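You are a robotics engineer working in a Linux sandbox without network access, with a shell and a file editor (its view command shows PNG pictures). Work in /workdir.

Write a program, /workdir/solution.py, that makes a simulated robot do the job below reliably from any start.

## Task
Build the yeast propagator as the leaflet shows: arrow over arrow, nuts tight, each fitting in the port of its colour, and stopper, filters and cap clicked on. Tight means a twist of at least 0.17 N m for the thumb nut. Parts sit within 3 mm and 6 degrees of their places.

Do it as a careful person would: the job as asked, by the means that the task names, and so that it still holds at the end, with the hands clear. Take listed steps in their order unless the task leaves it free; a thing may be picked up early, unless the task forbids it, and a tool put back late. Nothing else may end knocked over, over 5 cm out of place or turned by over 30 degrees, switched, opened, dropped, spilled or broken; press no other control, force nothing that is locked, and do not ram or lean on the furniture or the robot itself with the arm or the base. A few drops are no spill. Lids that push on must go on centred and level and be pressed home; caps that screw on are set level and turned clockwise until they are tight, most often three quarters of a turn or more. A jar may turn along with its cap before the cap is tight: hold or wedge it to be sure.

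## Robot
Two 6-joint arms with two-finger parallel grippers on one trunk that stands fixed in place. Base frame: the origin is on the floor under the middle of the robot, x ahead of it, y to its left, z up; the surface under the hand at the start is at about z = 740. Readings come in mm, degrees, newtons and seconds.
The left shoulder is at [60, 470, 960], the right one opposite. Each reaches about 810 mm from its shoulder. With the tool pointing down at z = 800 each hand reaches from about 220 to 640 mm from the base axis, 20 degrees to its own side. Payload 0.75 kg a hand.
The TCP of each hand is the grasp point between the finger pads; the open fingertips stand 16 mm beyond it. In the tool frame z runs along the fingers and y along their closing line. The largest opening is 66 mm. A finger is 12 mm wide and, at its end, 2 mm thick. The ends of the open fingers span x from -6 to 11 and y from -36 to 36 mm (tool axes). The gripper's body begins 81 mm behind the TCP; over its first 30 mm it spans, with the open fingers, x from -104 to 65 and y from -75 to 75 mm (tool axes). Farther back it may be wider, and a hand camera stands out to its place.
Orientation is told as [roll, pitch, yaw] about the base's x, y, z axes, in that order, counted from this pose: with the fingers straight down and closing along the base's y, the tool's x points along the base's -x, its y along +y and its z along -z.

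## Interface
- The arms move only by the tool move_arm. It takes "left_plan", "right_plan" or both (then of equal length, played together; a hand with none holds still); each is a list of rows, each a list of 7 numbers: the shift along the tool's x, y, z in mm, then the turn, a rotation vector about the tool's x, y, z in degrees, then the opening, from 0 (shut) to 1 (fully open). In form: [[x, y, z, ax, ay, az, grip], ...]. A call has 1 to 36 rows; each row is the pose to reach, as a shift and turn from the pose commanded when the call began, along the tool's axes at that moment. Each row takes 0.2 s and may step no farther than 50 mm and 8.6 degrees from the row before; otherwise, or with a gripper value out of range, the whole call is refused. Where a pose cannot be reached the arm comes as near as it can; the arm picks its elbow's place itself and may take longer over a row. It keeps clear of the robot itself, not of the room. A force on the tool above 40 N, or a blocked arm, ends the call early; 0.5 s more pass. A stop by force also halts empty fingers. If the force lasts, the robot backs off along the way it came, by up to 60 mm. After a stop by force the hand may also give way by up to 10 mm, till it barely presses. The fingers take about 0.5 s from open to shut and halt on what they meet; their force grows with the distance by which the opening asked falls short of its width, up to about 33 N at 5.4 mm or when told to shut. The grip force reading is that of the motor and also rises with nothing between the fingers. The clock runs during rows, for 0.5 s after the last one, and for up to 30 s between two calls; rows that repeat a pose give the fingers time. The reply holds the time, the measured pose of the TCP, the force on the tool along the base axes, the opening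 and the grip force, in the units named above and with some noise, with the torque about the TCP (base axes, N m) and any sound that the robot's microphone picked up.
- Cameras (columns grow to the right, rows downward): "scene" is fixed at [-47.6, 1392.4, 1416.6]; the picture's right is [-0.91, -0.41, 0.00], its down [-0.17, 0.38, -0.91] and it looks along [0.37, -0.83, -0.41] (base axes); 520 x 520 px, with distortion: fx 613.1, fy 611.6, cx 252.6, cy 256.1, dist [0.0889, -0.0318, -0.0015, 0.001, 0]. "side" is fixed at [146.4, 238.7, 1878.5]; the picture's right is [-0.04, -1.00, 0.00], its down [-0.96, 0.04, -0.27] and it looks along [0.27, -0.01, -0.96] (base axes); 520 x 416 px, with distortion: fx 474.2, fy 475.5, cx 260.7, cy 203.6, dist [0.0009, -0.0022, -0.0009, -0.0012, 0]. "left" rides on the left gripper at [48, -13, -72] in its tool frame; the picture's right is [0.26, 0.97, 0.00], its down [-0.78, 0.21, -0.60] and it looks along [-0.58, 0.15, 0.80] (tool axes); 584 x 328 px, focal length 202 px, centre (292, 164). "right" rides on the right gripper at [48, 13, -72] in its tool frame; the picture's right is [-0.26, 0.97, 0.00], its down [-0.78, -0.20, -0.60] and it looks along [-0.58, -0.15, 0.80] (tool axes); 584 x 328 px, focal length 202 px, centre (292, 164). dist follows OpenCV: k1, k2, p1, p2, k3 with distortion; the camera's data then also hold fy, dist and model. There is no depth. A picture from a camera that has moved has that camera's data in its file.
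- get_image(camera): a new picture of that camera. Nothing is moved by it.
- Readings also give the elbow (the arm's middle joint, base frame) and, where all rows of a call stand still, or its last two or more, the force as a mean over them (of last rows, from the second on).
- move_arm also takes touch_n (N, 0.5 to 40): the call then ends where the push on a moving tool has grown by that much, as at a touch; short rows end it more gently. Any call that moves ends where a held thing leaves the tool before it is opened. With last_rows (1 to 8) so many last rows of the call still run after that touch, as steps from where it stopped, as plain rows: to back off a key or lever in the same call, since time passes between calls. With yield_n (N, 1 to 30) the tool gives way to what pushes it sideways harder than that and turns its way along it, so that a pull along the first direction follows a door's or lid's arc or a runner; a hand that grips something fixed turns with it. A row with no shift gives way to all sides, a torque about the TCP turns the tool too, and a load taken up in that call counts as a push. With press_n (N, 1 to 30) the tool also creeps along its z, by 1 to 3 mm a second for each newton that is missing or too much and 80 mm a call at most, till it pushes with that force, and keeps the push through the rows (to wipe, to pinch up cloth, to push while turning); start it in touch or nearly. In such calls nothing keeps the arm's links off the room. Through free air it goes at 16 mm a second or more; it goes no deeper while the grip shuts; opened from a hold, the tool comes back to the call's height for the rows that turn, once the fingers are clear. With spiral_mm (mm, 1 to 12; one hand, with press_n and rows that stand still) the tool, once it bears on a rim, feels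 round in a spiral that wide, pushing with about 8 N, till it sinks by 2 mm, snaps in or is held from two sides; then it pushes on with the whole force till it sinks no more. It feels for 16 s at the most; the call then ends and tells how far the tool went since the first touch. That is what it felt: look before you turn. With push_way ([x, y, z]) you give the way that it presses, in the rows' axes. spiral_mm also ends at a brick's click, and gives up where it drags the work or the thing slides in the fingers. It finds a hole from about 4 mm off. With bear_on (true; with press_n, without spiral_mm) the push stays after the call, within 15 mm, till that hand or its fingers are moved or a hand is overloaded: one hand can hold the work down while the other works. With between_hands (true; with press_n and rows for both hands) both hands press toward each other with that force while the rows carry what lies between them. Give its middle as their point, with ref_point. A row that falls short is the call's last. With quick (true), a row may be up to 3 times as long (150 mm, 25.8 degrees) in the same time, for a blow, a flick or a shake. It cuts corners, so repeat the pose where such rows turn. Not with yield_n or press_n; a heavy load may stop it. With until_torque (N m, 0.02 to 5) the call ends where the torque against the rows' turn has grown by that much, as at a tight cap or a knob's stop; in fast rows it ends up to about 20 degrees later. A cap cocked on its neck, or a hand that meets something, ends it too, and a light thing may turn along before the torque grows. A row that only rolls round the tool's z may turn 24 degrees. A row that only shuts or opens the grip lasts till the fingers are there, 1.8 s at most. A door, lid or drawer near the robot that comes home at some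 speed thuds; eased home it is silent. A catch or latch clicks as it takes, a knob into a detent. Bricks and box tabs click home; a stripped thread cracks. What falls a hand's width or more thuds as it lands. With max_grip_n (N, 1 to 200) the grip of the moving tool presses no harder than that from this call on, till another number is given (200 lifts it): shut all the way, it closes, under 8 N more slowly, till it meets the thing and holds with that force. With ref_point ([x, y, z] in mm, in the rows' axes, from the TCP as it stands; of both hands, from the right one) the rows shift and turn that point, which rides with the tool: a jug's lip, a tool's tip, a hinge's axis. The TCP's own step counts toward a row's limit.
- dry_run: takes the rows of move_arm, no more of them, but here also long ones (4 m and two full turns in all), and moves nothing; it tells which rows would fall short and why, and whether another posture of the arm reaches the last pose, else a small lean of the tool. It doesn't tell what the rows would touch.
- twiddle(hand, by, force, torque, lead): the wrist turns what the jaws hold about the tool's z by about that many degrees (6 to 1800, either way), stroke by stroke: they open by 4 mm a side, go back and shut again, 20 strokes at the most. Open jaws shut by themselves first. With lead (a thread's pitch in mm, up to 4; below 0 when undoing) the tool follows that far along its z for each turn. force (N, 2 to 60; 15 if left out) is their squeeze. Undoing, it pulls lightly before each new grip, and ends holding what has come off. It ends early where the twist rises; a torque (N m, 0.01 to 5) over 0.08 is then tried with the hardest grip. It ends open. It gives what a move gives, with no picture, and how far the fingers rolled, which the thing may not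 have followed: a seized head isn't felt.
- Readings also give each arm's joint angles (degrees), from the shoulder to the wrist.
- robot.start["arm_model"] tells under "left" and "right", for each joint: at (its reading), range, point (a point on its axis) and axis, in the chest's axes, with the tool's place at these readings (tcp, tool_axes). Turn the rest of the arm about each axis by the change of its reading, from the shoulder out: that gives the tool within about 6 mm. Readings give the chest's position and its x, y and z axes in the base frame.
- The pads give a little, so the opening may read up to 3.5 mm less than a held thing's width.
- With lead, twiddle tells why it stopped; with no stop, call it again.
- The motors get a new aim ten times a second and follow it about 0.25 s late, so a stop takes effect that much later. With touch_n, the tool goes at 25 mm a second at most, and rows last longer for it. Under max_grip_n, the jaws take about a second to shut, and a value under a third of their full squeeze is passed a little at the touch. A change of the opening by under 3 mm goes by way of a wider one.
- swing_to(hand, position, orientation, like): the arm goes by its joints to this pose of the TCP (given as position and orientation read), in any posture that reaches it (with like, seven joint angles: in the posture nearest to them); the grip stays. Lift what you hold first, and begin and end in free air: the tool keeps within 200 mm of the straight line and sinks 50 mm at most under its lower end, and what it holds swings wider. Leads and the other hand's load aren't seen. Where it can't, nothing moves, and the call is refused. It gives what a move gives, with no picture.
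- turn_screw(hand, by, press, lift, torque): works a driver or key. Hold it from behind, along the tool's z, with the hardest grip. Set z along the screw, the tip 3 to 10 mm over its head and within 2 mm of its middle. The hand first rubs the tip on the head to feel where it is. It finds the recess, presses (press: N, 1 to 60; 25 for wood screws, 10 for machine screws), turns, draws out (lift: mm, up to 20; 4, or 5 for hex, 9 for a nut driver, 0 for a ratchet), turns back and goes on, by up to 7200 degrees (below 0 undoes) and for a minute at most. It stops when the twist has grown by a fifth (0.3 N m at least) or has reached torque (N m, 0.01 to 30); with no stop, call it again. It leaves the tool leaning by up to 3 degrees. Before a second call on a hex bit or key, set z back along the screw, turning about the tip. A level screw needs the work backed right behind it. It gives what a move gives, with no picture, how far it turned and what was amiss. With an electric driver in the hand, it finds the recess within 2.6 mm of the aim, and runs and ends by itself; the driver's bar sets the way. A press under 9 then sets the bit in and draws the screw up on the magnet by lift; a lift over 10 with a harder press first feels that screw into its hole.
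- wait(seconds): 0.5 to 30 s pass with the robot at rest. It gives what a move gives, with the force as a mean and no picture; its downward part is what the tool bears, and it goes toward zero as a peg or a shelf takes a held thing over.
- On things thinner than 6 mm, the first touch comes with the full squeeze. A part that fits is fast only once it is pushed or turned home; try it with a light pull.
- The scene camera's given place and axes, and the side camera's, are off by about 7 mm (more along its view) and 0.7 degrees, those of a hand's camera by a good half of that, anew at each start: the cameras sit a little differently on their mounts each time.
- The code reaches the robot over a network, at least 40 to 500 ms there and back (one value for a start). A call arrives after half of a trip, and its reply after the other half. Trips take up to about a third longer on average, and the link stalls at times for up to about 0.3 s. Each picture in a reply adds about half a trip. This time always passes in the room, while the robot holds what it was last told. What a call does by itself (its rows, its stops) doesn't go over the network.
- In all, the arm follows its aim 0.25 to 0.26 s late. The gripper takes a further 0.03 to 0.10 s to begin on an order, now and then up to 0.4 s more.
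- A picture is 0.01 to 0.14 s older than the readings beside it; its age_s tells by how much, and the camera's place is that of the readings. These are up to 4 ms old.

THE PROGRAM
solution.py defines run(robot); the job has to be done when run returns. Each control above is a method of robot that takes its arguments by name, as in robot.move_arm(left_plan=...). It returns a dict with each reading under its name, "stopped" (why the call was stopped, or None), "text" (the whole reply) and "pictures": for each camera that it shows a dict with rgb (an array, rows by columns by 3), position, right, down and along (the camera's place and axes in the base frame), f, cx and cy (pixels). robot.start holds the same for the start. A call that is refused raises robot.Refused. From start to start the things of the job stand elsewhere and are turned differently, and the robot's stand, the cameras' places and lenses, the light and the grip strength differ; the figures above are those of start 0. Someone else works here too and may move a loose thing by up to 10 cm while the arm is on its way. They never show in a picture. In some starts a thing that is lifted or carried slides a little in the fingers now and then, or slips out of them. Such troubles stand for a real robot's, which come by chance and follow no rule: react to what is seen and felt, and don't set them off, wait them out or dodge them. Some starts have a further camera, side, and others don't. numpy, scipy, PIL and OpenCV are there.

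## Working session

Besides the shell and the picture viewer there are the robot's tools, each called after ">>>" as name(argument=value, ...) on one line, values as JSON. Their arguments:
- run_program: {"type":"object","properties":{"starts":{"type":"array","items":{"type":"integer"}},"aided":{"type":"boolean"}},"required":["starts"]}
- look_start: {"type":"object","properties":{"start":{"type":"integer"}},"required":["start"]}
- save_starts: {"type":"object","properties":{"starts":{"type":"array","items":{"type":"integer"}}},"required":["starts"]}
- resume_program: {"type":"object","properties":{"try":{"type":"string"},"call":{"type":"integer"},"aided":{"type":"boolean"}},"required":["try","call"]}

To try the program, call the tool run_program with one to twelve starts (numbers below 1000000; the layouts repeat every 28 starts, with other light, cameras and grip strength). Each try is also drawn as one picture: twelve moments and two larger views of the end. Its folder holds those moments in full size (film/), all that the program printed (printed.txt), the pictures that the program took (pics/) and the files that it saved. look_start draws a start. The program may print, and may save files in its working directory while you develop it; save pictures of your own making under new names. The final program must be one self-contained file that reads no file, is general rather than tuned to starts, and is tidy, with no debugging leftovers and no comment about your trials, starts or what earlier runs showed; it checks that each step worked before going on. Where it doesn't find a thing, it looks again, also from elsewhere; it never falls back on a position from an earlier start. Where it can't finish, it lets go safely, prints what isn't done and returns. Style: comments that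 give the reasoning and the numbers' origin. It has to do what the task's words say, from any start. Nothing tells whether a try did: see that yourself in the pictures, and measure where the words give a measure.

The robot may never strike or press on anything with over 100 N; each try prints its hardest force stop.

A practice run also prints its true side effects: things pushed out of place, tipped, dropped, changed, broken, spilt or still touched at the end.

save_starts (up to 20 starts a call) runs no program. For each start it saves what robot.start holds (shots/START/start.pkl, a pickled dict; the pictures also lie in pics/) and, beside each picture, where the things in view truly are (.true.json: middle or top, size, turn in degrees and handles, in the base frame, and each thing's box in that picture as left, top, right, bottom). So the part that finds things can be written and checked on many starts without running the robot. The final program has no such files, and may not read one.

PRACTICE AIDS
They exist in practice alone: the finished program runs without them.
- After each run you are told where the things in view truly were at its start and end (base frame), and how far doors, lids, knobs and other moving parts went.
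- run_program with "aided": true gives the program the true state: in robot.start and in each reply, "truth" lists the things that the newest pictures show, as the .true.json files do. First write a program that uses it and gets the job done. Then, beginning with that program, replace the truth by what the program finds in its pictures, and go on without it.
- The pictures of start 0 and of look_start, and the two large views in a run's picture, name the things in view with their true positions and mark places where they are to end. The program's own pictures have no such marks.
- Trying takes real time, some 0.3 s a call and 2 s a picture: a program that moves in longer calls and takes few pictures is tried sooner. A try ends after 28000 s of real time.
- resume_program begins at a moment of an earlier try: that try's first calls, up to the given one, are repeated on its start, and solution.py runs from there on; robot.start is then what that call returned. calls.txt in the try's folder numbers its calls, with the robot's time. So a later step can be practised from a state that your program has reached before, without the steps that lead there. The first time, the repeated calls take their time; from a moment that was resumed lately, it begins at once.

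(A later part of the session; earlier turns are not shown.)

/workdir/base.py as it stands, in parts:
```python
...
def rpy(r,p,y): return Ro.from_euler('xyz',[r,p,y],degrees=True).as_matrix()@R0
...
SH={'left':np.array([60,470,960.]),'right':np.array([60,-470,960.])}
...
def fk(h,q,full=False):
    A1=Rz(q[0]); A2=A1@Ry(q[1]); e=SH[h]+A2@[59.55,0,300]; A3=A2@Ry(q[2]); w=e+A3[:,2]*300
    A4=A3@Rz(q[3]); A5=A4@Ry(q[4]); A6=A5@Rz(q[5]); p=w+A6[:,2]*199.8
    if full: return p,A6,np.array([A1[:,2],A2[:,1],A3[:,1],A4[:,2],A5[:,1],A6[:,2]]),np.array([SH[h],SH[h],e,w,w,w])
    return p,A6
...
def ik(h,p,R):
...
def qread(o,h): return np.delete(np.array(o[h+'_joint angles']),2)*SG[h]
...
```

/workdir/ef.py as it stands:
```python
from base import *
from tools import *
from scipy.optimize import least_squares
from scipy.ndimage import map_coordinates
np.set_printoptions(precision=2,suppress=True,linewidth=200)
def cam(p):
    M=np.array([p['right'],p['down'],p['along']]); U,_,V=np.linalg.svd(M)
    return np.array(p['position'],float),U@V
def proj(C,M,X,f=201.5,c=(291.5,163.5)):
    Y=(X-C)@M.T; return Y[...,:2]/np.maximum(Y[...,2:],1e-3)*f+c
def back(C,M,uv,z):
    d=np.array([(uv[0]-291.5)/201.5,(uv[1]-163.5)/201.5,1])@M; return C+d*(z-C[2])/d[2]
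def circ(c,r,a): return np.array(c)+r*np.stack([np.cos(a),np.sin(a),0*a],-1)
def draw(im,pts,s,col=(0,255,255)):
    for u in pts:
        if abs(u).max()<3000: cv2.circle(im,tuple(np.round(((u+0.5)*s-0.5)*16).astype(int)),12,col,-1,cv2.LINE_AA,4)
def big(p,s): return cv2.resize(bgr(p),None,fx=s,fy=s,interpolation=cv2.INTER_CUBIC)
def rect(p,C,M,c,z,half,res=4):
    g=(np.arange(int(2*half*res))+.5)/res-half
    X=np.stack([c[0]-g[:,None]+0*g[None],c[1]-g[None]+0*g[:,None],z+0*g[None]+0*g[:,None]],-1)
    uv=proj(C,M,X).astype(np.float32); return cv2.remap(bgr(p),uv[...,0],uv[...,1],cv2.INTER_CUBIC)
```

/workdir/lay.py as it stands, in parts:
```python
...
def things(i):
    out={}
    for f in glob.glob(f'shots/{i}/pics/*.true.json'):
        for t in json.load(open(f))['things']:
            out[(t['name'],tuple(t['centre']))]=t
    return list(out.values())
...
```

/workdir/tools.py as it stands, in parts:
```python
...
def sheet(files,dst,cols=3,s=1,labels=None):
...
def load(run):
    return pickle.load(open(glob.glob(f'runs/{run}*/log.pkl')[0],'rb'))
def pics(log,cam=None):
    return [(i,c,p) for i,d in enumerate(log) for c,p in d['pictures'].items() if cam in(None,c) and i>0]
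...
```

View /workdir/v/a.png

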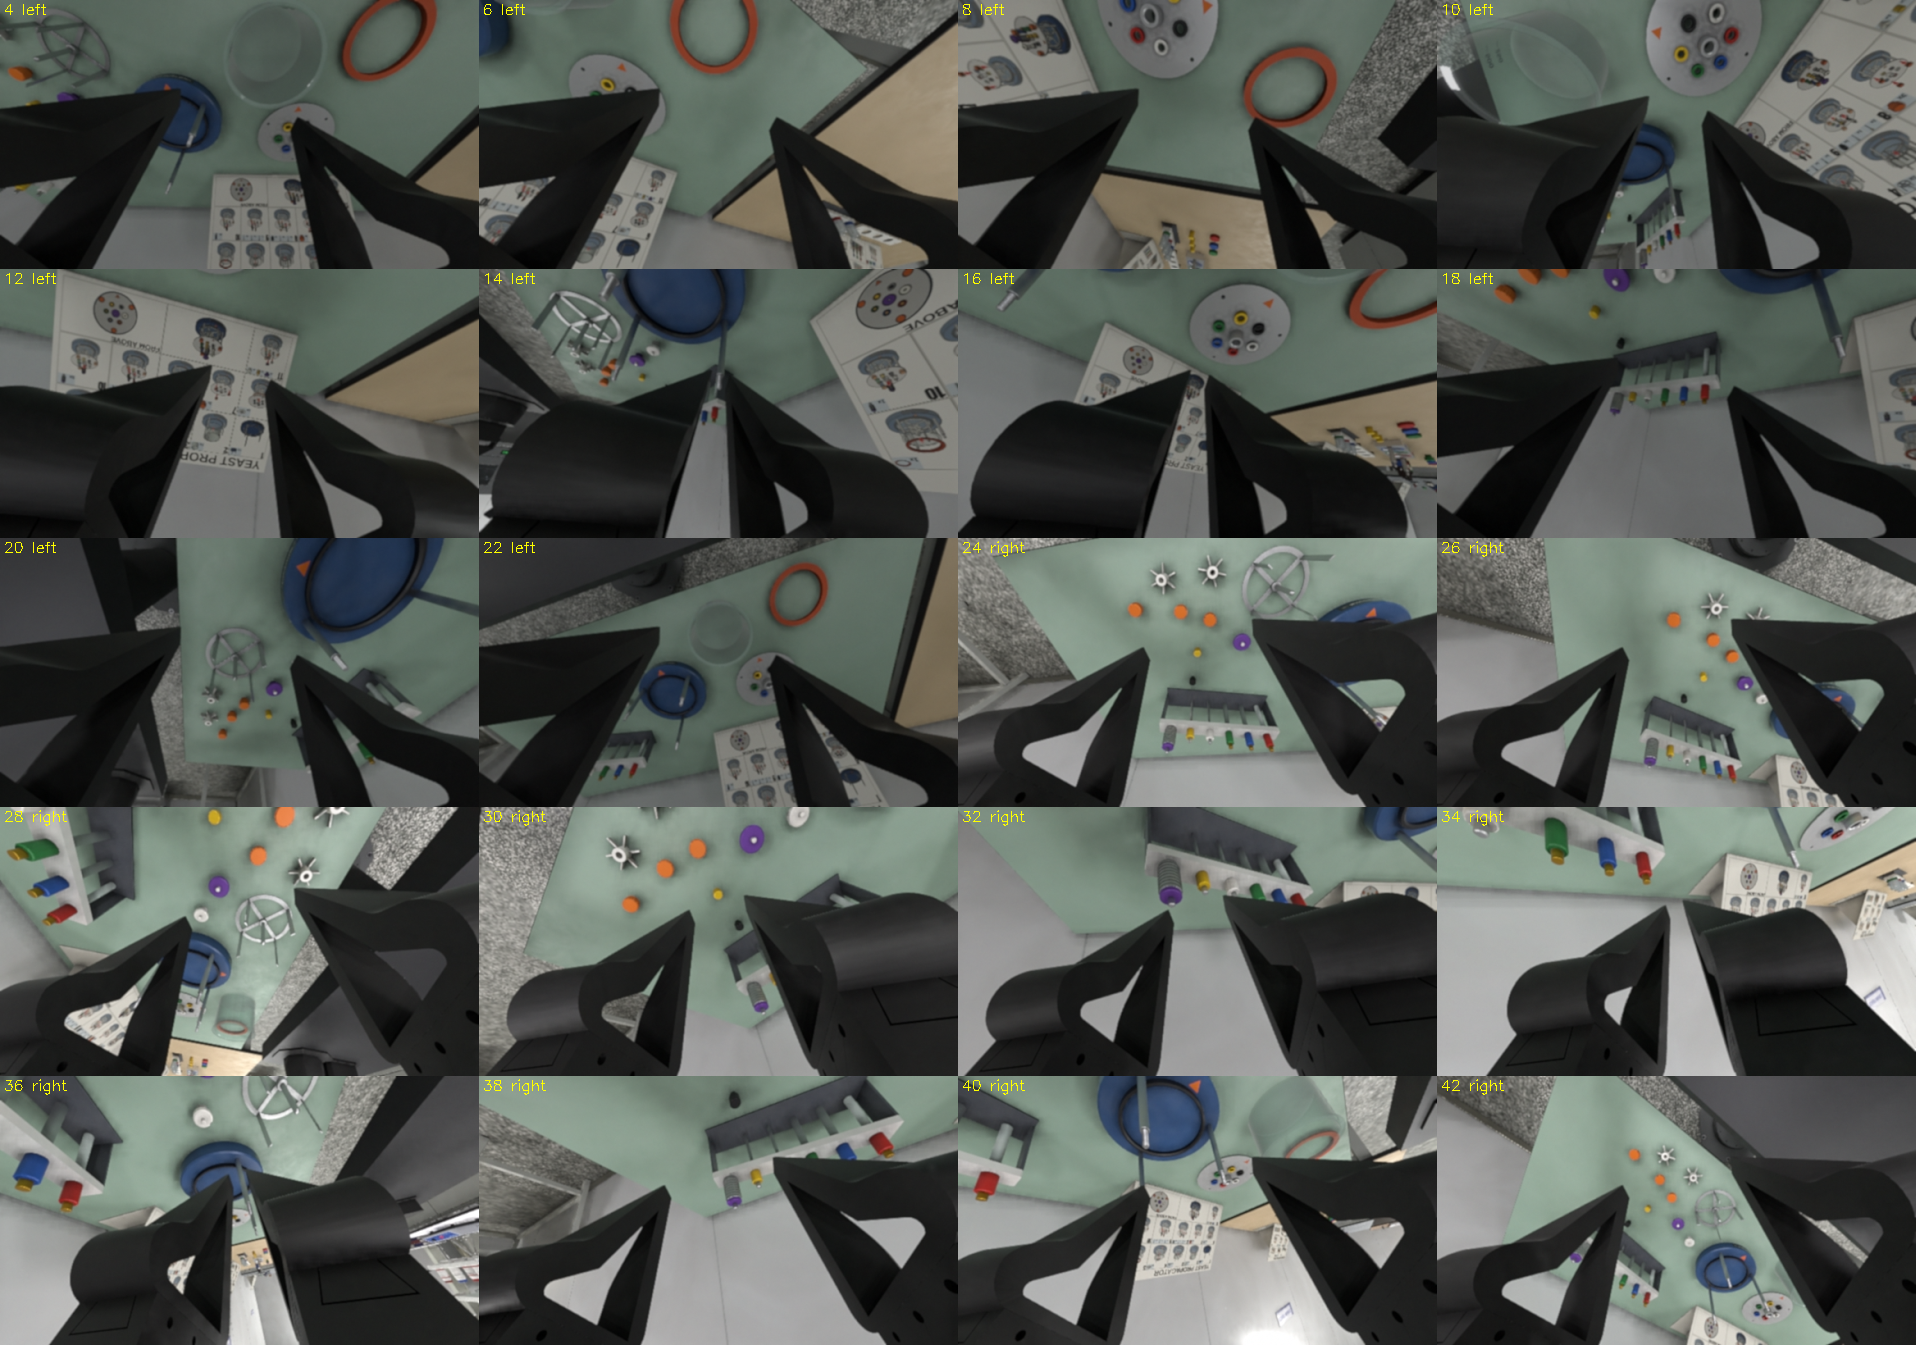

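```bash
cd /workdir; cat > t1.py <<'E'
from ef import *
np.set_printoptions(precision=2,suppress=True,linewidth=200)
for s in (0,1,2,7,12):
  L=load(f'008_start{s}/')
  for h in('left','right'):
    A=[];b=[];Ms=[];dq=[]
    for i,c,p in pics(L,h):
        d=L[i]['last']; C,M=cam(p); R=rpy(*d[h+'_orientation']); A.append(np.c_[R,np.eye(3)]); b.append(C-d[h+'_position']); Ms.append(M@R)
        dq.append(ik(h,d[h+'_position'],R)-qread(d,h))
    A=np.vstack(A);b=np.concatenate(b); x=np.linalg.lstsq(A,b,rcond=None)[0]; 
    m=Ro.from_matrix(Ms).mean(); 
    print(s,h,x,(A@x-b).std().round(2),m.as_rotvec(degrees=True),(Ro.from_matrix(Ms)*m.inv()).as_rotvec(degrees=True).std(0),np.mean(dq,0),np.std(dq,0))
print({k:v for k,v in p.items() if k!='rgb'})
print(L[0]['arm_model']['left'])
print(L[3]['text'])
E
python t1.py
```

```text
Traceback (most recent call last):
  File "/workdir/t1.py", line 4, in <module>
    L=load(f'008_start{s}/')
  File "/workdir/tools.py", line 18, in load
    return pickle.load(open(glob.glob(f'runs/{run}*/log.pkl')[0],'rb'))
                            ~~~~~~~~~~~~~~~~~~~~~~~~~~~~~~~~~^^^
IndexError: list index out of range
```

```bash
cd /workdir; python - <<'E'
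s=open('tools.py').read()
s=s.replace("glob.glob(f'runs/{run}*/log.pkl')[0]","(glob.glob(f'runs/{run}/log.pkl') or glob.glob(f'runs/{run}*/log.pkl'))[0]")
open('tools.py','w').write(s)
E
sed -i "s#start{s}/'#start{s}'#" t1.py; python t1.py
```

```text
0 left [ 48.28 -12.76 -72.36   0.98  -0.11  -0.61] 0.21 [ 31.13  24.04 -72.52] [0.03 0.1  0.05] [-0.   -0.02  0.01  0.03 -0.06 -0.05] [0.03 0.03 0.05 0.04 0.04 0.08]
0 right [ 48.3   12.92 -72.48   0.74  -0.8    0.2 ] 0.12 [  25.71   33.45 -100.85] [0.08 0.05 0.05] [ 0.01 -0.03  0.01  0.01 -0.03  0.01] [0.04 0.03 0.08 0.06 0.07 0.07]
1 left [ 48.33 -12.71 -72.1    0.43  -0.83  -0.35] 0.16 [ 31.16  23.95 -72.45] [0.07 0.03 0.04] [ 0.01 -0.01  0.   -0.01 -0.02 -0.04] [0.05 0.03 0.05 0.06 0.04 0.06]
1 right [ 48.25  12.8  -72.42  -0.37  -0.97   0.22] 0.16 [  25.73   33.33 -100.8 ] [0.05 0.04 0.04] [-0.02 -0.01  0.    0.02 -0.01  0.04] [0.04 0.04 0.05 0.05 0.04 0.06]
2 left [ 48.39 -12.79 -72.41   0.18  -0.85  -0.5 ] 0.15 [ 31.18  23.99 -72.34] [0.02 0.03 0.03] [ 0.   -0.02 -0.02  0.   -0.02 -0.02] [0.03 0.03 0.05 0.03 0.06 0.03]
2 right [ 48.29  12.81 -72.3   -0.62  -0.79   0.49] 0.21 [  25.69   33.33 -100.75] [0.02 0.04 0.03] [ 0.01 -0.    0.03 -0.   -0.05  0.06] [0.03 0.04 0.05 0.06 0.08 0.07]
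7 left [ 48.49 -12.77 -72.33   1.12   0.08  -0.63] 0.17 [ 31.2   24.   -72.42] [0.04 0.05 0.06] [-0.   -0.02  0.01  0.01 -0.02 -0.06] [0.03 0.06 0.06 0.05 0.04 0.06]
7 right [ 48.34  12.89 -72.4    0.96  -0.74   0.35] 0.12 [  25.73   33.35 -100.73] [0.04 0.05 0.04] [ 0.02 -0.01  0.01 -0.05 -0.02  0.1 ] [0.03 0.05 0.04 0.08 0.03 0.06]
12 left [ 48.35 -12.88 -72.37  -0.03   0.81  -0.42] 0.14 [ 31.14  23.96 -72.37] [0.04 0.06 0.08] [-0.02  0.    0.01  0.02 -0.01 -0.07] [0.03 0.04 0.04 0.05 0.05 0.08]
12 right [ 48.45  12.65 -72.45   0.54   0.87   0.21] 0.16 [  25.69   33.35 -100.78] [0.06 0.05 0.04] [ 0.01 -0.01 -0.01  0.    0.    0.04] [0.02 0.04 0.06 0.02 0.06 0.03]
{'position': array([ 233. , -217.7, 1193.8]), 'right': array([-0.63,  0.78, -0.05]), 'down': array([0.69, 0.58, 0.43]), 'along': array([ 0.37,  0.24, -0.9 ]), 'f': 201.5, 'cx': 292.0, 'cy': 164.0, 'age_s': 0.128}
{'at': [51.58, 14.76, 0.0, 81.58, 0.0, 84.6, 51.3], 'range': [[-175.0, 175.0], [-104.0, 70.0], [0.0, 0.0], [2.0, 178.0], [-175.0, 175.0], [-105.0, 126.0], [-175.0, 175.0]], 'point': [[60.0, 470.0, -48.0], [60.0, 470.0, 0.0], [60.0, 470.0, 0.0], [143.3, 365.0, 274.9], [266.8, 209.2, 252.8], [328.5, 131.4, 241.8], [327.5, 132.7, 137.1]], 'axis': [[0.0, 0.0, -1.0], [0.7835, 0.6214, 0.0], [0.0, 0.0, 0.0], [0.7835, 0.6214, 0.0], [-0.6176, 0.7787, 0.1104], [0.7835, 0.6214, 0.0], [0.0102, -0.0129, 0.9999]], 'slides': [False, False, False, False, False, False, False], 'tcp': [326.6, 134.0, 42.1], 'tool_axes': [[-0.9999, 0.004, 0.0095], [0.0042, 0.9999, 0.0129], [-0.0094, 0.0129, -0.9999]]}
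t: 4.2
left_position: [329.7, 300.6, 1017.0]
left_orientation: [0.3, 0.8, -12.3]
left_wrist_force: [1.5, -0.8, 1.9]
left_wrist_torque: [0.16, 0.09, 0.01]
left_grip_width: 66.0
left_grasp_force: 0.1
left_joint angles: [32.1, -6.5, 0.0, 105.7, 0.0, 81.7, 19.7]
left_elbow: [81.2, 455.7, 1262.4]
right_position: [300.7, -299.3, 1043.8]
right_orientation: [-1.0, 1.1, 0.0]
right_wrist_force: [4.4, 2.4, 1.6]
right_wrist_torque: [-0.12, 0.04, 0.0]
right_grip_width: 65.9
right_grasp_force: 0.1
right_joint angles: [35.5, -11.0, 0.0, 105.3, -0.2, 87.3, 35.5]
right_elbow: [60.5, -470.6, 1266.8]
left joints allow a turn about the tool's z of: [190.0, -150.0]
chest position: [0.1, 0.1, 960.0]
chest axes: [[1.0, 0.0, 0.0], [0.0, 1.0, 0.0], [0.0, 0.0, 1.0]]
```

```bash
mkdir -p /workdir/src; cd /workdir/src; cat > a_geometry.py <<'E'
"""Builds the yeast propagator of the leaflet with two soft arms and their hand cameras.

The arms' readings are off by several degrees, while the fits leave half a millimetre. So the
program first calibrates each arm against the parts themselves, and then keeps one estimate of
arms and parts that every further picture refines. Lengths are in mm, angles in degrees.
"""
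import itertools

import cv2
import numpy as np
from scipy.optimize import least_squares
from scipy.spatial import ConvexHull
from scipy.spatial.transform import Rotation

TABLE = 740.0
RAD = np.pi / 180
X, Y, Z = np.eye(3)
norm = np.linalg.norm


class Trouble(Exception):
    """A step did not work out; the text tells how."""


# ---------------------------------------------------------------------------- poses

def pose(at=(0, 0, 0), turn=(0, 0, 0)):
    """A 4 x 4 pose from a place and a rotation vector."""
    T = np.eye(4)
    T[:3, :3] = cv2.Rodrigues(np.asarray(turn, float) * RAD)[0]
    T[:3, 3] = at
    return T


def spin(axis, angle):
    return pose(turn=axis * angle)


def inverse(T):
    out = np.eye(4)
    out[:3, :3] = T[:3, :3].T
    out[:3, 3] = -T[:3, 3] @ T[:3, :3]
    return out


def carry(T, points):
    return np.asarray(points, float) @ T[:3, :3].T + T[:3, 3]


def turn_of(T):
    return Rotation.from_matrix(T[:3, :3]).as_rotvec(degrees=True)


def placed(T, at):
    out = T.copy()
    out[:3, 3] = at
    return out


def shifted(T, by):
    return placed(T, T[:3, 3] + by)


def bearing(v):
    return np.arctan2(v[1], v[0]) / RAD


def polar(radius, angle, z=0.0):
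    angle = np.asarray(angle, float) * RAD
    return np.stack(np.broadcast_arrays(radius * np.cos(angle), radius * np.sin(angle), z), -1)


def wrap(angle, period=360):
    return (angle + period / 2) % period - period / 2


def lean(T):
    """Angle between a pose's z axis and the vertical."""
    return np.arccos(np.clip(T[2, 2], -1, 1)) / RAD


# ---------------------------------------------------------------------------- kinematics

DOWN = spin(Y, 180)                    # the tool's orientation that reads [0, 0, 0]
UPPER_ARM = np.array([59.55, 0, 300])  # link lengths, from the joints' places in arm_model
FOREARM = 300.0
HAND = 199.8
LOWEST = np.array([-175, -104, 2, -175, -105, -175.])
HIGHEST = np.array([175, 70, 178, 175, 126, 175.])


def forward(q):
    """Tool pose, joint axes and points on them for joint angles q, seen from the shoulder."""
    T, axes, points = np.eye(4), [], []
    links = (0 * Z, UPPER_ARM, FOREARM * Z, 0 * Z, 0 * Z, 0 * Z)
    for axis, angle, link in zip((Z, Y, Y, Z, Y, Z), q, (0 * Z,) + links):
        T = T @ pose(link, axis * angle)
        axes.append(T[:3, :3] @ axis)
        points.append(T[:3, 3])
    return T @ pose(HAND * Z), np.array(axes), np.array(points)


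def backward(T):
    """Joint angles for a tool pose seen from the shoulder, and the reach that is left over."""
    wrist = T[:3, 3] - HAND * T[:3, 2]
    upper, far = norm(UPPER_ARM), norm(wrist)
    crook = np.arctan2(UPPER_ARM[0], UPPER_ARM[2])
    bend = np.arccos(np.clip((far ** 2 - upper ** 2 - FOREARM ** 2) / (2 * upper * FOREARM), -1, 1))
    shoulder = (np.arctan2(norm(wrist[:2]), wrist[2]) - crook
                - np.arctan2(FOREARM * np.sin(bend), upper + FOREARM * np.cos(bend)))
    q = [bearing(wrist), shoulder / RAD, (bend + crook) / RAD]
    rest = inverse(spin(Z, q[0]) @ spin(Y, q[1] + q[2])) @ T
    side = 1 if rest[0, 2] >= 0 else -1     # keeps the forearm's roll within 90 degrees
    q += [bearing(side * rest[:2, 2]), side * lean(rest), bearing(side * rest[2, :2] * (-1, 1))]
    return np.array(q), upper + FOREARM - far
E
cat > b_shapes.py <<'E'


# ---------------------------------------------------------------------------- shapes

def tube(radius, low, high, edges='', bore=0.0, at=(0, 0)):
    """An upright tube. Its edges that show in pictures: top, bottom, inner top, sides."""
    return (at[0], at[1], bore, radius, low, high), edges


def block(low, high, turn=0.0):
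    return carry(spin(Z, turn), list(itertools.product(*zip(low, high))))


class Shape:
    """Tubes and convex blocks that hide what lies behind them, and edges to fit to pictures."""
    GAP = 0.75      # spacing of the points on the edges

    def __init__(self, tubes=(), blocks=(), lines=(), clear=False):
        self.tubes = np.array([t for t, _ in tubes], float).reshape(-1, 6)
        self.planes = [np.unique(ConvexHull(b).equations.round(5), axis=0) for b in blocks]
        self.clear = clear
        rows = []       # point, tangent, count along the edge, signed radius on a side, edge number
        for (x, y, bore, radius, low, high), edges in tubes:
            centre = np.array([x, y, 0])
            for mark, r, z in (('t', radius, high), ('b', radius, low), ('i', bore, high)):
                if mark in edges:
                    a = np.linspace(0, 360, int(2 * np.pi * r / self.GAP), endpoint=False)
                    self._edge(rows, centre + polar(r, a, z), polar(1, a + 90))
            for r in (radius, -radius) if 's' in edges else ():
                self._edge(rows, self._between(centre + low * Z, centre + high * Z), Z, r)
        for a, b in np.array(lines, float).reshape(-1, 2, 3):
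            self._edge(rows, self._between(a, b), (b - a) / norm(b - a))
        self.edges = np.vstack(rows) if rows else np.zeros((0, 9))
        skin = [np.array([x, y, 0]) + polar(radius, np.linspace(0, 360, 8 + int(radius * 1.3)), z)
                for x, y, _, radius, low, high in self.tubes
                for z in np.linspace(low, high, 2 + int((high - low) / 8))]
        for b in blocks:
            hull = ConvexHull(b)
            skin += [np.linspace(b[i], b[j], 2 + int(norm(b[i] - b[j]) / 6))
                     for face in hull.simplices for i, j in itertools.combinations(face, 2)]
        self.skin = np.unique(np.vstack(skin).round(1), axis=0)
        self.middle = (self.skin.min(0) + self.skin.max(0)) / 2
        self.size = norm(self.skin - self.middle, axis=1).max()

    def _between(self, a, b):
        """Points along a straight edge, short of its corners."""
        step = (b - a) / norm(b - a)
        return a + np.arange(1, norm(b - a) - 0.99, self.GAP)[:, None] * step

    @staticmethod
    def _edge(rows, points, tangent, side=0.0):
        part = np.zeros((len(points), 9))
        part[:, :3], part[:, 3:6], part[:, 6] = points, tangent, np.arange(len(points))
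        part[:, 7:] = side, len(rows)
        rows.append(part)

    def outline(self, eye, gap):
        """Edge points about gap apart, as seen from eye, with their tangents and edge numbers."""
        rows = self.edges[self.edges[:, 6] % max(1, round(gap / self.GAP)) == 0]
        away = eye[:2] - rows[:, :2]
        far = norm(away, axis=1) + 1e-9
        angle = np.arctan2(away[:, 1], away[:, 0]) + np.arccos(np.clip(rows[:, 7] / far, -1, 1))
        points = rows[:, :3] + polar(rows[:, 7], angle / RAD)
        keep = far > 1.5 * abs(rows[:, 7])
        return points[keep], rows[keep, 3:6], rows[keep, 8]

    def hides(self, eye, points, margin):
        """Which points lie behind the shape, grown by margin, as seen from eye."""
        rays = points - eye
        hidden = np.zeros(len(points), bool)
        if len(self.tubes) and not self.clear:
            x, y, bore, radius, low, high = self.tubes.T
            rise = rays[:, 2:] + 1e-9
            ends = np.clip([(low - margin - eye[2]) / rise, (high + margin - eye[2]) / rise], 0, 1)
            first, last = ends.min(0), ends.max(0)
            x, y = eye[0] - x, eye[1] - y
            a = (rays[:, :2] ** 2).sum(1, keepdims=True) + 1e-9
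            b = rays[:, :1] * x + rays[:, 1:2] * y
            nearest, at_first, at_last = (a * t * t + 2 * b * t + x * x + y * y
                                          for t in (np.clip(-b / a, first, last), first, last))
            in_bore = (bore > 0) & (np.maximum(at_first, at_last) < (bore - margin) ** 2)
            hidden |= ((last > first) & (nearest < (radius + margin) ** 2) & ~in_bore).any(1)
        for planes in self.planes:
            rate = rays @ planes[:, :3].T + 1e-12
            cross = (margin - planes[:, :3] @ eye - planes[:, 3]) / rate
            hidden |= (np.where(rate < 0, cross, 0).max(1).clip(0)
                       < np.where(rate > 0, cross, 1).min(1).clip(None, 1))
        return hidden

    def gaps(self, points):
        """Distances of points from the blocks, too small rather than too large."""
        return np.min([(points @ p[:, :3].T + p[:, 3]).max(1) for p in self.planes], axis=0)


# All sizes are measured in close-ups. Each part's origin is the middle of its lowest face; the x
# axes of stand and head plate point away from their arrows.
STUDS = polar(83.1, [0, 125, -125])
PORTS = {colour: polar(43.1, angle) for colour, angle in dict(
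    red=30, white=90, black=150, yellow=-150, green=-90, blue=-30).items()}
SLOTS = ('acidity probe', 'oxygen probe', 'temperature probe', 'air pipe', 'sample pipe', 'condenser')
SLOT_PITCH = 46.0
RACK_TOP = 108.0

STAND = Shape([tube(100, 0, 31, 'b'), tube(97, 31, 34), tube(72, 34, 44, 'bi', bore=66)]
              + [tube(5, 34, 139.5, 's', at=s) for s in STUDS]
              + [tube(2.9, 139.5, 161, 's', at=s) for s in STUDS])
VESSEL = Shape([tube(65, 0, 100, 'bs', bore=62), tube(69, 100, 105, 'ti', bore=62)], clear=True)
CAGE = Shape([tube(60, 0, 4, 'ti', bore=52), tube(7.5, 0, 12), tube(4, 12, 76, 's')],
             [block((48, -1, 4), (60, 1, 85), a) for a in (45, 135, 225, 315)])
IMPELLER = Shape([tube(9, 0, 28, 'ti', bore=4.5), tube(25, 0, 1, bore=24)])
GASKET = Shape([tube(69, 0, 12, 'tbi', bore=57)])
PLATE = Shape([tube(96, 0, 6.2, 'tb'), tube(14, 6.2, 28, 'tis', bore=8.2)]
              + [tube(11.4, 6.2, 14, 'tb', bore=6, at=p) for p in PORTS.values()]
              + [tube(3.5, 6, 6.2, 't', at=s) for s in STUDS])
NUT = Shape([tube(8, 0, 7), tube(12.5, 7, 24, 'tbs')])
PROBE = Shape([tube(6, 0, 95, 's'), tube(9, 95, 125, 'tbs'), tube(5, 125, 135, 'ts')])
PIPE = Shape([tube(3, 0, 76, 's'), tube(6, 83, 98, 's'), tube(9, 98, 120, 'tbs'), tube(4, 120, 131, 'ts')])
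CONDENSER = Shape([tube(8, 0, 22, 's'), tube(13, 22, 66, 's'), tube(13, 66, 72, 'tb'), tube(4, 72, 83, 'ts')])
STOPPER = Shape([tube(6, 0, 12, 's'), tube(9, 12, 26, 'tbs')])
EXHAUST_FILTER = Shape([tube(9, 0, 11), tube(20, 11, 20, 'tbs'), tube(3.5, 20, 29, 'ts')])
AIR_FILTER = Shape([tube(9, 0, 14), tube(15, 14, 23, 'tbs'), tube(3.5, 23, 31, 'ts')])
CAP = Shape([tube(8.3, 0, 18, 'tbs')])
RACK = Shape(blocks=[block((-25, -15, 95), (255, 15, RACK_TOP)), block((-30, -30, 0), (260, 30, 8))]
             + [block((x, -15, 8), (x + 10, 15, 95)) for x in (-25, 245)])

# The gripper in the tool's axes. A finger is a wedge whose inner face is y = 0 at its tip.
FINGER = np.array([(x, y, z) for xs, ys, z in (((-1, 10), (0, 2.5), 16), ((-19, 31), (4, 28), -57),
                                                ((-19, 31), (4, 36), -81)) for x in xs for y in ys])
FINGERS = {1: Shape(blocks=[FINGER]), -1: Shape(blocks=[FINGER * (1, -1, 1)])}
PALM = Shape(blocks=[block((-28, -75, -115), (32, 75, -78)), block((-30, -32, -240), (30, 32, -115)),
                     block((-111, -22, -138), (-28, 22, -90))])
E
cat > c_estimate.py <<'E'


# ---------------------------------------------------------------------------- the estimate

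def spread(lean=0.0, yaw=0.0, across=0.0, along=0.0):
    """Standard deviations of a frame's turns and shifts, about and along its own axes."""
    return np.array([lean, lean, yaw, across, across, along], float)


class World:
    """All frames, with one covariance over the six corrections that each of them may get."""

    def __init__(self):
        self.frames, self.things, self.arms = [], [], []
        self.cov = np.zeros((0, 0))

    def absorb(self, effect, information, pull):
        """Kalman step for a measurement of effect @ corrections, given by its normal equations."""
        link = self.cov @ effect.T
        gain = link @ np.linalg.inv(np.eye(6) + information @ effect @ link)
        self.cov -= gain @ information @ link.T
        self.cov = (self.cov + self.cov.T) / 2
        for frame, step in zip(self.frames, (gain @ pull).reshape(-1, 6)):
            frame.nudge(step)


class Frame:
    """An uncertain pose relative to a parent frame, or to the robot's base."""

    def __init__(self, world, parent, local, sigma):
        self.world, self.parent, self.local = world, parent, local
        self.rows = slice(len(world.cov), len(world.cov) + 6)
        world.frames.append(self)
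        world.cov = np.pad(world.cov, (0, 6))
        self.doubt(sigma)

    @property
    def pose(self):
        return self.local if self.parent is None else self.parent.pose @ self.local

    def doubt(self, sigma, keep=1.0):
        """Adds uncertainty; keep is the share of the former error that lasts."""
        cov = self.world.cov
        cov[self.rows] *= keep
        cov[:, self.rows] *= keep
        cov[self.rows, self.rows] += np.diag(np.square(sigma))

    def attach(self, parent, sigma, at=None):
        """Hangs the frame on another parent, at a pose in the base frame or where it is."""
        at = self.pose if at is None else at
        self.parent = parent
        self.local = at if parent is None else inverse(parent.pose) @ at
        self.doubt(sigma, keep=0)

    def nudge(self, step):
        self.local = self.local @ pose(step[3:], step[:3])

    def motions(self, point):
        """Turn and shift of a point that rides on this frame, for each of its own corrections."""
        T = self.pose
        axes = T[:3, :3].T
        return np.block([[axes.T, np.zeros((3, 3))], [np.cross(axes, point - T[:3, 3]).T * RAD, axes.T]])

    def effect(self, point):
        """The same for all corrections in the world, through the chain of parents."""
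        out = np.zeros((6, len(self.world.cov))) if self.parent is None else self.parent.effect(point)
        out[:, self.rows] = self.motions(point)
        return out


class Chain(Frame):
    """An arm from shoulder to tool. Its six corrections are the offsets of the joints' readings."""

    def __init__(self, world, parent, sigma):
        super().__init__(world, parent, np.eye(4), sigma)
        self.offsets = np.zeros(6)
        self.read(np.zeros(6))

    def read(self, q):
        self.q = q
        self.local, self.axes, self.points = forward(q + self.offsets)

    def nudge(self, step):
        self.offsets = self.offsets + step
        self.read(self.q)

    def motions(self, point):
        T = self.parent.pose
        axes = self.axes @ T[:3, :3].T
        return np.vstack([axes.T, np.cross(axes, point - carry(T, self.points)).T * RAD])


class Thing(Frame):
    def __init__(self, world, name, shape, parent, local, sigma):
        super().__init__(world, parent, local, sigma)
        self.name, self.shape = name, shape
        world.things.append(self)

    @property
    def middle(self):
        return carry(self.pose, self.shape.middle)


# ---------------------------------------------------------------------------- pictures

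class View:
    """One picture of a hand camera, with the readings of both arms at that moment."""
    STEP = 0.5      # px between the samples across an edge
    SAMPLES = np.random.default_rng(0).normal(size=(6, 700))

    def __init__(self, arm, picture):
        self.arm, self.world = arm, arm.world
        self.rgb, self.f = picture['rgb'], picture['f']
        self.centre = np.array([picture['cx'], picture['cy']]) - 0.5    # pixel 0 spans 0 to 1
        self.limits = np.array(self.rgb.shape[1::-1]) - 1
        self.readings = [(a, a.chain.q, a.width) for a in self.world.arms]

    def recall(self):
        for arm, q, width in self.readings:
            arm.read(q, width)

    def balanced(self, blur=0.6):
        """The picture with its colour cast taken out, scaled so that the table's brightness is 1."""
        return cv2.GaussianBlur(self.rgb * self.arm.gains.astype(np.float32), (0, 0), blur)

    def pixels(self, points, camera):
        p = carry(inverse(camera), points)
        return p[..., :2] / np.maximum(p[..., 2:], 1e-3) * self.f + self.centre

    def shows(self, pixels, border=3):
        return ((pixels > border) & (pixels < self.limits - border)).all(-1)

    def unhidden(self, points, eye, own=None):
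        """Which points neither a thing nor a gripper hides."""
        solids = [(t.shape, t.pose, -0.3 if t is own else 0.0) for t in self.world.things]
        solids += [(shape, T, 1.2 if arm is self.arm else 3.0) for arm in self.world.arms
                   for shape, T in arm.gripper(arm.tool.pose, arm.width)]
        rays = points - eye
        lengths = norm(rays, axis=1)
        seen = np.ones(len(points), bool)
        for shape, T, margin in solids:
            centre = carry(T, shape.middle) - eye
            along = (rays @ centre / lengths).clip(0, lengths)
            near = seen & (centre @ centre - 2 * along * (rays @ centre / lengths) + along ** 2
                           < (shape.size + 4) ** 2)
            if near.any():
                back = inverse(T)
                seen[near] = ~shape.hides(carry(back, eye), carry(back, points[near]), margin)
        return seen

    def edge_points(self, thing, T, camera):
        """For the thing at pose T: pixels of its visible edges, their normals, and how far each
        moves along its normal when the thing turns about its middle or shifts."""
        eye, middle = camera[:3, 3], carry(T, thing.shape.middle)
        gap = max(2.5 * norm(middle - eye) / self.f, thing.shape.size / 30)
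        points, tangents, numbers = thing.shape.outline(carry(inverse(T), eye), gap)
        tangents = tangents @ T[:3, :3].T
        seen = self.shows(self.pixels(carry(T, points), camera))
        if seen.any():
            former, thing.local = thing.local, thing.local @ inverse(thing.pose) @ T
            seen[seen] = self.unhidden(carry(T, points[seen]), eye, thing)
            thing.local = former
        points, tangents = carry(T, points[seen]), tangents[seen]
        pixels = self.pixels(points, camera)
        slopes = np.stack([self.pixels(points + 0.1 * e, camera) - pixels for e in (X, Y, Z)], -1) * 10
        normals = np.einsum('nij,nj->ni', slopes, tangents)[:, ::-1] * (1, -1)
        normals /= norm(normals, axis=1, keepdims=True) + 1e-9
        shift = np.einsum('ni,nij->nj', normals, slopes)
        return pixels, normals, np.hstack([np.cross(points - middle, shift) * RAD, shift]), numbers[seen]

    def edges_across(self, image, pixels, normals, reach):
        """Along each normal: offsets, how surely an edge lies there (0 to 1), and its exact offset."""
        offsets = np.arange(-reach - 1, reach + 1.1, self.STEP)
        colours = 0
        for aside in (-1, 0, 1):
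            p = (pixels + aside * normals[:, ::-1] * (1, -1))[:, None] + offsets[:, None] * normals[:, None]
            colours += cv2.remap(image, p.astype(np.float32), None, cv2.INTER_LINEAR,
                                 borderMode=cv2.BORDER_REPLICATE) / 3
        change = colours[:, 3:] - colours[:, :-3]
        grey = change.mean(-1, keepdims=True)
        # Shading changes the brightness and hardly the hue, so a change of hue counts more.
        slope = np.sqrt(grey[..., 0] ** 2 + 3 * ((change - grey) ** 2).sum(-1))
        before, here, after = slope[:, :-2], slope[:, 1:-1], slope[:, 2:]
        offsets = offsets[1:-4] + 1.5 * self.STEP
        contrast = here / (colours[:, 2:-3].mean(-1) + 0.3)
        sure = np.where((here > before) & (here >= after), contrast ** 2 / (contrast ** 2 + 0.035 ** 2), 0)
        exact = offsets + self.STEP * np.clip((before - after) / (2 * (before + after) - 4 * here - 1e-9), -1, 1)
        return offsets, sure.astype(np.float32), exact, contrast

    def best_guess(self, image, pixels, normals, moves, cov):
        """Tries poses all over the uncertainty, since the nearest edges may be the wrong ones."""
        values, vectors = np.linalg.eigh(cov)
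        root = vectors * np.sqrt(values.clip(0))
        moves = moves @ root
        sigma = np.percentile(norm(moves, axis=1), 90)
        if sigma < 0.5:
            return np.zeros(6)
        offsets, sure, _, _ = self.edges_across(image, pixels, normals, min(3 * sigma + 2, 40) // 1)
        best, width = np.zeros(6), 1.4
        rows = np.arange(len(pixels))[:, None]
        while width * sigma > 0.4:
            blur = max(0.6, 0.2 * width * sigma) / self.STEP
            near = (cv2.GaussianBlur(sure, (0, 1), blur) * blur * 2.5).clip(0, 1)
            tries = best[:, None] + width * self.SAMPLES
            columns = np.rint((moves @ tries - offsets[0]) / self.STEP).astype(int)
            score = near[rows, columns.clip(0, len(offsets) - 1)].mean(0) - 0.004 * (tries ** 2).sum(0)
            best, width = tries[:, score.argmax()], width * 0.35
        return root @ best

    def fit(self, thing, image):
        """Fits a thing's edges and, where they match, lets the estimate learn from it. Gives the
        share of its edges that were found, or None where too little of it is in view."""
        camera, start, middle = self.arm.camera.pose, thing.pose, thing.middle
        effect = thing.effect(middle) - self.arm.camera.effect(middle)
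        cov = effect @ self.world.cov @ effect.T
        step = np.zeros(6)
        for stage, tolerance in enumerate((None, 1.2, 0.8)):
            T = pose(middle + step[3:], step[:3]) @ shifted(start, -middle)
            pixels, normals, moves, numbers = self.edge_points(thing, T, camera)
            if len(pixels) < 12:
                return None
            if stage == 0:
                step = self.best_guess(image, pixels, normals, moves, cov)
                continue
            offsets, sure, exact, contrast = self.edges_across(image, pixels, normals, 3)
            pick = (np.sqrt(contrast) * (sure > 0) * np.exp(-0.5 * (exact / tolerance) ** 2)).argmax(1)
            sure, found = (a[np.arange(len(pick)), pick] for a in (sure, exact))
            found, moves_before = found + moves @ step, step
            # Neighbouring points share their errors, so a thing counts as 40 points of 0.35 px at most.
            worth = min(0.5, 40 / len(pixels)) / 0.35 ** 2
            for _ in range(4):
                miss = found - moves @ step
                weights = sure / (1 + (miss / (0.6 * tolerance)) ** 2) ** 2
                information, pull = worth * (moves.T * weights) @ moves, worth * moves.T @ (weights * found)
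                step = np.linalg.solve(np.eye(6) + cov @ information, cov @ pull)
        share = np.mean(sure * (abs(miss) < 1.0))
        self.last = thing, pixels, normals, found - moves @ moves_before, miss, sure, numbers, moves, step
        if share > MATCH:
            self.world.absorb(effect, information, pull)
        return share

    def study(self, things=None):
        """Fits the things in view, the largest in the picture first. Gives their shares."""
        camera, image = self.arm.camera.pose, self.balanced()
        sizes = {}
        for thing in self.world.things if things is None else things:
            ray = thing.middle - camera[:3, 3]
            if len(thing.shape.edges) and norm(ray) < 420 + thing.shape.size and ray @ camera[:3, 2] > 0:
                sizes[thing] = thing.shape.size / norm(ray)
        return {thing: self.fit(thing, image) for thing in sorted(sizes, key=sizes.get, reverse=True)}


MATCH = 0.42    # share of a thing's edges that must be found; on the bare table it is about 0.1
E
cat > d_eye.py <<'E'


# ---------------------------------------------------------------------------- an arm's readings

class Limb:
    """Where an arm truly is: its readings, corrected by what the pictures have taught."""
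    SLACK = spread(0.06, 0.06, 0.3, 0.3)    # what joint offsets and camera mount leave unexplained

    def __init__(self, world, side, start):
        self.world, self.side = world, side
        sign = 1 if side == 'left' else -1
        self.shoulder = np.array(start['chest position']).round() + start['arm_model'][side]['point'][1]
        self.base = Frame(world, None, pose(self.shoulder), spread(0.15, 0.15, 6, 10))
        self.chain = Chain(world, self.base, (1.5, 1.5, 1.5, 4, 4, 5))
        self.tool = Frame(world, self.chain, np.eye(4), self.SLACK)
        # The camera's given place, less a small offset of its own, is a reading of the tool's pose.
        read, seen = self.reading(start), self.camera_reading(start['pictures'][side])
        self.mount = placed(inverse(read) @ seen, (48.35, -12.8 * sign, -72.4))
        self.camera_offset = (seen - read @ self.mount)[:3, 3]
        self.camera = Frame(world, self.tool, self.mount, spread(0.4, 0.4, 3, 4))
        self.gains = np.ones(3)
        self.note(start)
        world.arms.append(self)

    def reading(self, reply):
        T = pose(reply[self.side + '_position'])
        T[:3, :3] = Rotation.from_euler('xyz', reply[self.side + '_orientation'], degrees=True).as_matrix()
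        return T @ DOWN

    @staticmethod
    def camera_reading(picture):
        u, _, v = np.linalg.svd(np.transpose([picture['right'], picture['down'], picture['along']]))
        T = pose(picture['position'])
        T[:3, :3] = u @ v
        return T

    def joints(self, reading):
        return backward(shifted(reading, -self.shoulder))[0]

    def note(self, reply):
        self.read(self.joints(self.reading(reply)), reply[self.side + '_grip_width'])

    def read(self, q, width):
        """Takes new readings. What was learnt about the slack fades as the joints turn."""
        keep = np.exp(-max(0, norm(q - self.chain.q) - 0.1) / 25)
        self.tool.local = pose(keep * self.tool.local[:3, 3], keep * turn_of(self.tool.local))
        self.tool.doubt(self.SLACK * np.sqrt(1 - keep ** 2), keep)
        self.chain.read(q)
        self.width = width

    def view(self, picture):
        reading = shifted(self.camera_reading(picture), -self.camera_offset) @ inverse(self.mount)
        self.read(self.joints(reading), self.width)
        return View(self, picture)

    @staticmethod
    def gripper(T, width):
        """The gripper's solids at tool pose T."""
        return [(PALM, T)] + [(FINGERS[s], T @ pose(s * width / 2 * Y)) for s in FINGERS]
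E
cd ..; cat > build.py <<'E'
import glob,sys
def source(): return ''.join(open(f).read() for f in sorted(glob.glob('/workdir/src/[a-z]_*.py')))
if __name__=='__main__':
    open('/workdir/core.py','w').write(source())
E
python build.py; cat > t1.py <<'E'
import core as c, numpy as np
from base import fk,ik,SH
from tools import *
q=np.array([20,10,80,30,60,-40.]); T=c.forward(q)[0]; print(T[:3,3]+SH['left'],fk('left',q)[0],c.backward(T))
q=np.array([20,10,80,30,-60,-140.]); T=c.forward(q)[0]; print(c.backward(T))
# colours
np.set_printoptions(precision=2,suppress=True,linewidth=200)
for s in (0,1,2,3,7,8,10,12,22,23,24,26):
  L=load(f'008_start{s}'); w=c.World(); st=L[0]
  out=[]
  for h in('left','right'):
    a=c.Limb(w,h,st); cols=[]
    for i,_,p in pics(L,h):
        v=a.view(p); g=np.stack(np.meshgrid(np.arange(270,660,10),np.arange(-300,700,10),740),-1).reshape(-1,3)
        u=v.pixels(g,a.camera.pose); ok=v.shows(u); x=p['rgb'][u[ok,1].astype(int),u[ok,0].astype(int)].astype(float); x=x[x.mean(1)>55]
        if len(x)>200: cols.append(np.median(x,0))
    cols=np.array(cols); out.append((np.median(cols,0),cols.mean(1).min(),cols.mean(1).max()))
  print(s,out)
E
python t1.py
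```

```text
[ 510.25421619  725.94747056 1095.25157692] [ 510.25421619  725.94747056 1095.25157692] (array([ 20.,  10.,  80.,  30.,  60., -40.]), np.float64(105.86318146741723))
(array([  20.,   10.,   80.,   30.,  -60., -140.]), np.float64(105.86318146741723))
0 [(array([118., 130., 115.]), np.float64(112.0), np.float64(130.0)), (array([135.5 , 147.25, 131.75]), np.float64(121.0), np.float64(155.0))]
1 [(array([101., 116., 104.]), np.float64(99.5), np.float64(119.0)), (array([ 91., 104.,  92.]), np.float64(68.0), np.float64(101.0))]
2 [(array([104., 125., 124.]), np.float64(113.0), np.float64(128.66666666666666)), (array([ 97.5, 114.5, 108.5]), np.float64(76.0), np.float64(128.0))]
3 [(array([119., 139., 121.]), np.float64(116.33333333333333), np.float64(139.33333333333334)), (array([114. , 129.5, 113. ]), np.float64(109.33333333333333), np.float64(137.0))]
7 [(array([ 92., 104.,  96.]), np.float64(87.0), np.float64(102.66666666666667)), (array([130. , 146.5, 133.5]), np.float64(96.83333333333333), np.float64(161.33333333333334))]
8 [(array([105., 111., 101.]), np.float64(99.0), np.float64(110.0)), (array([110. , 109.5,  93.5]), np.float64(79.0), np.float64(127.66666666666667))]
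10 [(array([ 99., 108.,  96.]), np.float64(92.0), np.float64(111.66666666666667)), (array([113.5 , 122.  , 106.25]), np.float64(86.66666666666667), np.float64(120.66666666666667))]
12 [(array([117., 133., 114.]), np.float64(116.66666666666667), np.float64(135.0)), (array([106.5, 118.5, 101.5]), np.float64(79.16666666666667), np.float64(116.0))]
22 [(array([111., 125., 112.]), np.float64(112.33333333333333), np.float64(132.33333333333334)), (array([107., 125., 117.]), np.float64(95.66666666666667), np.float64(133.33333333333334))]
23 [(array([104., 112.,  96.]), np.float64(91.66666666666667), np.float64(115.66666666666667)), (array([108., 119., 106.]), np.float64(86.0), np.float64(118.0))]
24 [(array([ 94., 105., 100.]), np.float64(95.66666666666667), np.float64(119.0)), (array([ 91.5, 109. , 104. ]), np.float64(85.66666666666667), np.float64(119.33333333333333))]
26 [(array([102. , 115. ,  99.5]), np.float64(95.33333333333333), np.float64(122.0)), (array([105. , 113.5,  95. ]), np.float64(89.83333333333333), np.float64(113.66666666666667))]
```

```bash
cd /workdir/src; cat > e_find.py <<'E'


# ---------------------------------------------------------------------------- colours

TABLE_COLOUR = np.array([0.945, 1.095, 0.96])    # relative to grey
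TABLE_AREA = np.array([[250, -420], [760, 830]])    # x and y between which parts are looked for
HUES = dict(red=(-15, 8), gasket=(4, 18), orange=(15, 32), yellow=(39, 60), green=(115, 165),
            blue=(200, 235), purple=(250, 290))


def balance(arm, views):
    """Sets a camera's colour gains from the table, which fills most of the work area."""
    colours = []
    ground = np.mgrid[270:660:10, -300:700:10, TABLE:TABLE + 1].reshape(3, -1).T
    for view in views:
        view.recall()
        pixels = view.pixels(ground, arm.camera.pose)
        columns, rows = pixels[view.shows(pixels)].astype(int).T
        colours.append(view.rgb[rows, columns].astype(float))
    colours = np.vstack(colours)
    colours = colours[colours.mean(1) > 0.55 * np.percentile(colours.mean(1), 85)]     # not the fingers
    tint = colours / colours.mean(1, keepdims=True)
    table = norm(tint - np.median(tint, 0), axis=1) < 0.04
    arm.gains = TABLE_COLOUR / np.median(colours[table], 0)


def paints(view):
    """How much each pixel has of each colour, from 0 to 1."""
    image = view.balanced(0.8)
    hue, saturation, value = cv2.split(cv2.cvtColor(image, cv2.COLOR_RGB2HSV))
    vivid = ((saturation - 0.3) / 0.2).clip(0, 1) * (value > 0.25)
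    out = {name: vivid * (abs(wrap(hue - (a + b) / 2)) < (b - a) / 2) for name, (a, b) in HUES.items()}
    light = image.mean(-1)
    greenness = (image[..., 1] - (image[..., 0] + image[..., 2]) / 2) / (light + 0.01)
    out['black'] = ((0.55 - light) / 0.2).clip(0, 1) * (1 - vivid)
    out['grey'] = ((0.12 - greenness) / 0.1).clip(0, 1) * (1 - vivid) * (1 - out['black'])
    return out
E
cd ..; python build.py; cat > t1.py <<'E'
import core as c, numpy as np
from tools import *
np.set_printoptions(precision=2,suppress=True,linewidth=200)
COL=dict(red=(0,0,255),gasket=(120,0,160),orange=(0,140,255),yellow=(0,255,255),green=(0,255,0),blue=(255,80,0),purple=(255,0,200),black=(60,60,60),grey=(255,255,255))
ims=[]
for s in (0,2,7,8,24,26):
  L=load(f'008_start{s}'); w=c.World(); st=L[0]
  A={h:c.Limb(w,h,st) for h in('left','right')}
  for h,a in A.items():
    V={i:a.view(p) for i,_,p in pics(L,h)}; c.balance(a,V.values())
    v=V[4 if h=='left' else 24]; P=c.paints(v)
    ims.append((v.balanced()[...,::-1]*130).clip(0,255).astype(np.uint8)); ims.append(sum(P[k][...,None]*np.array(COL[k]) for k in COL).clip(0,255).astype(np.uint8))
sheet(ims,'v/a.png',4,.82)
E
python t1.py
```

```text
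(no output)
```

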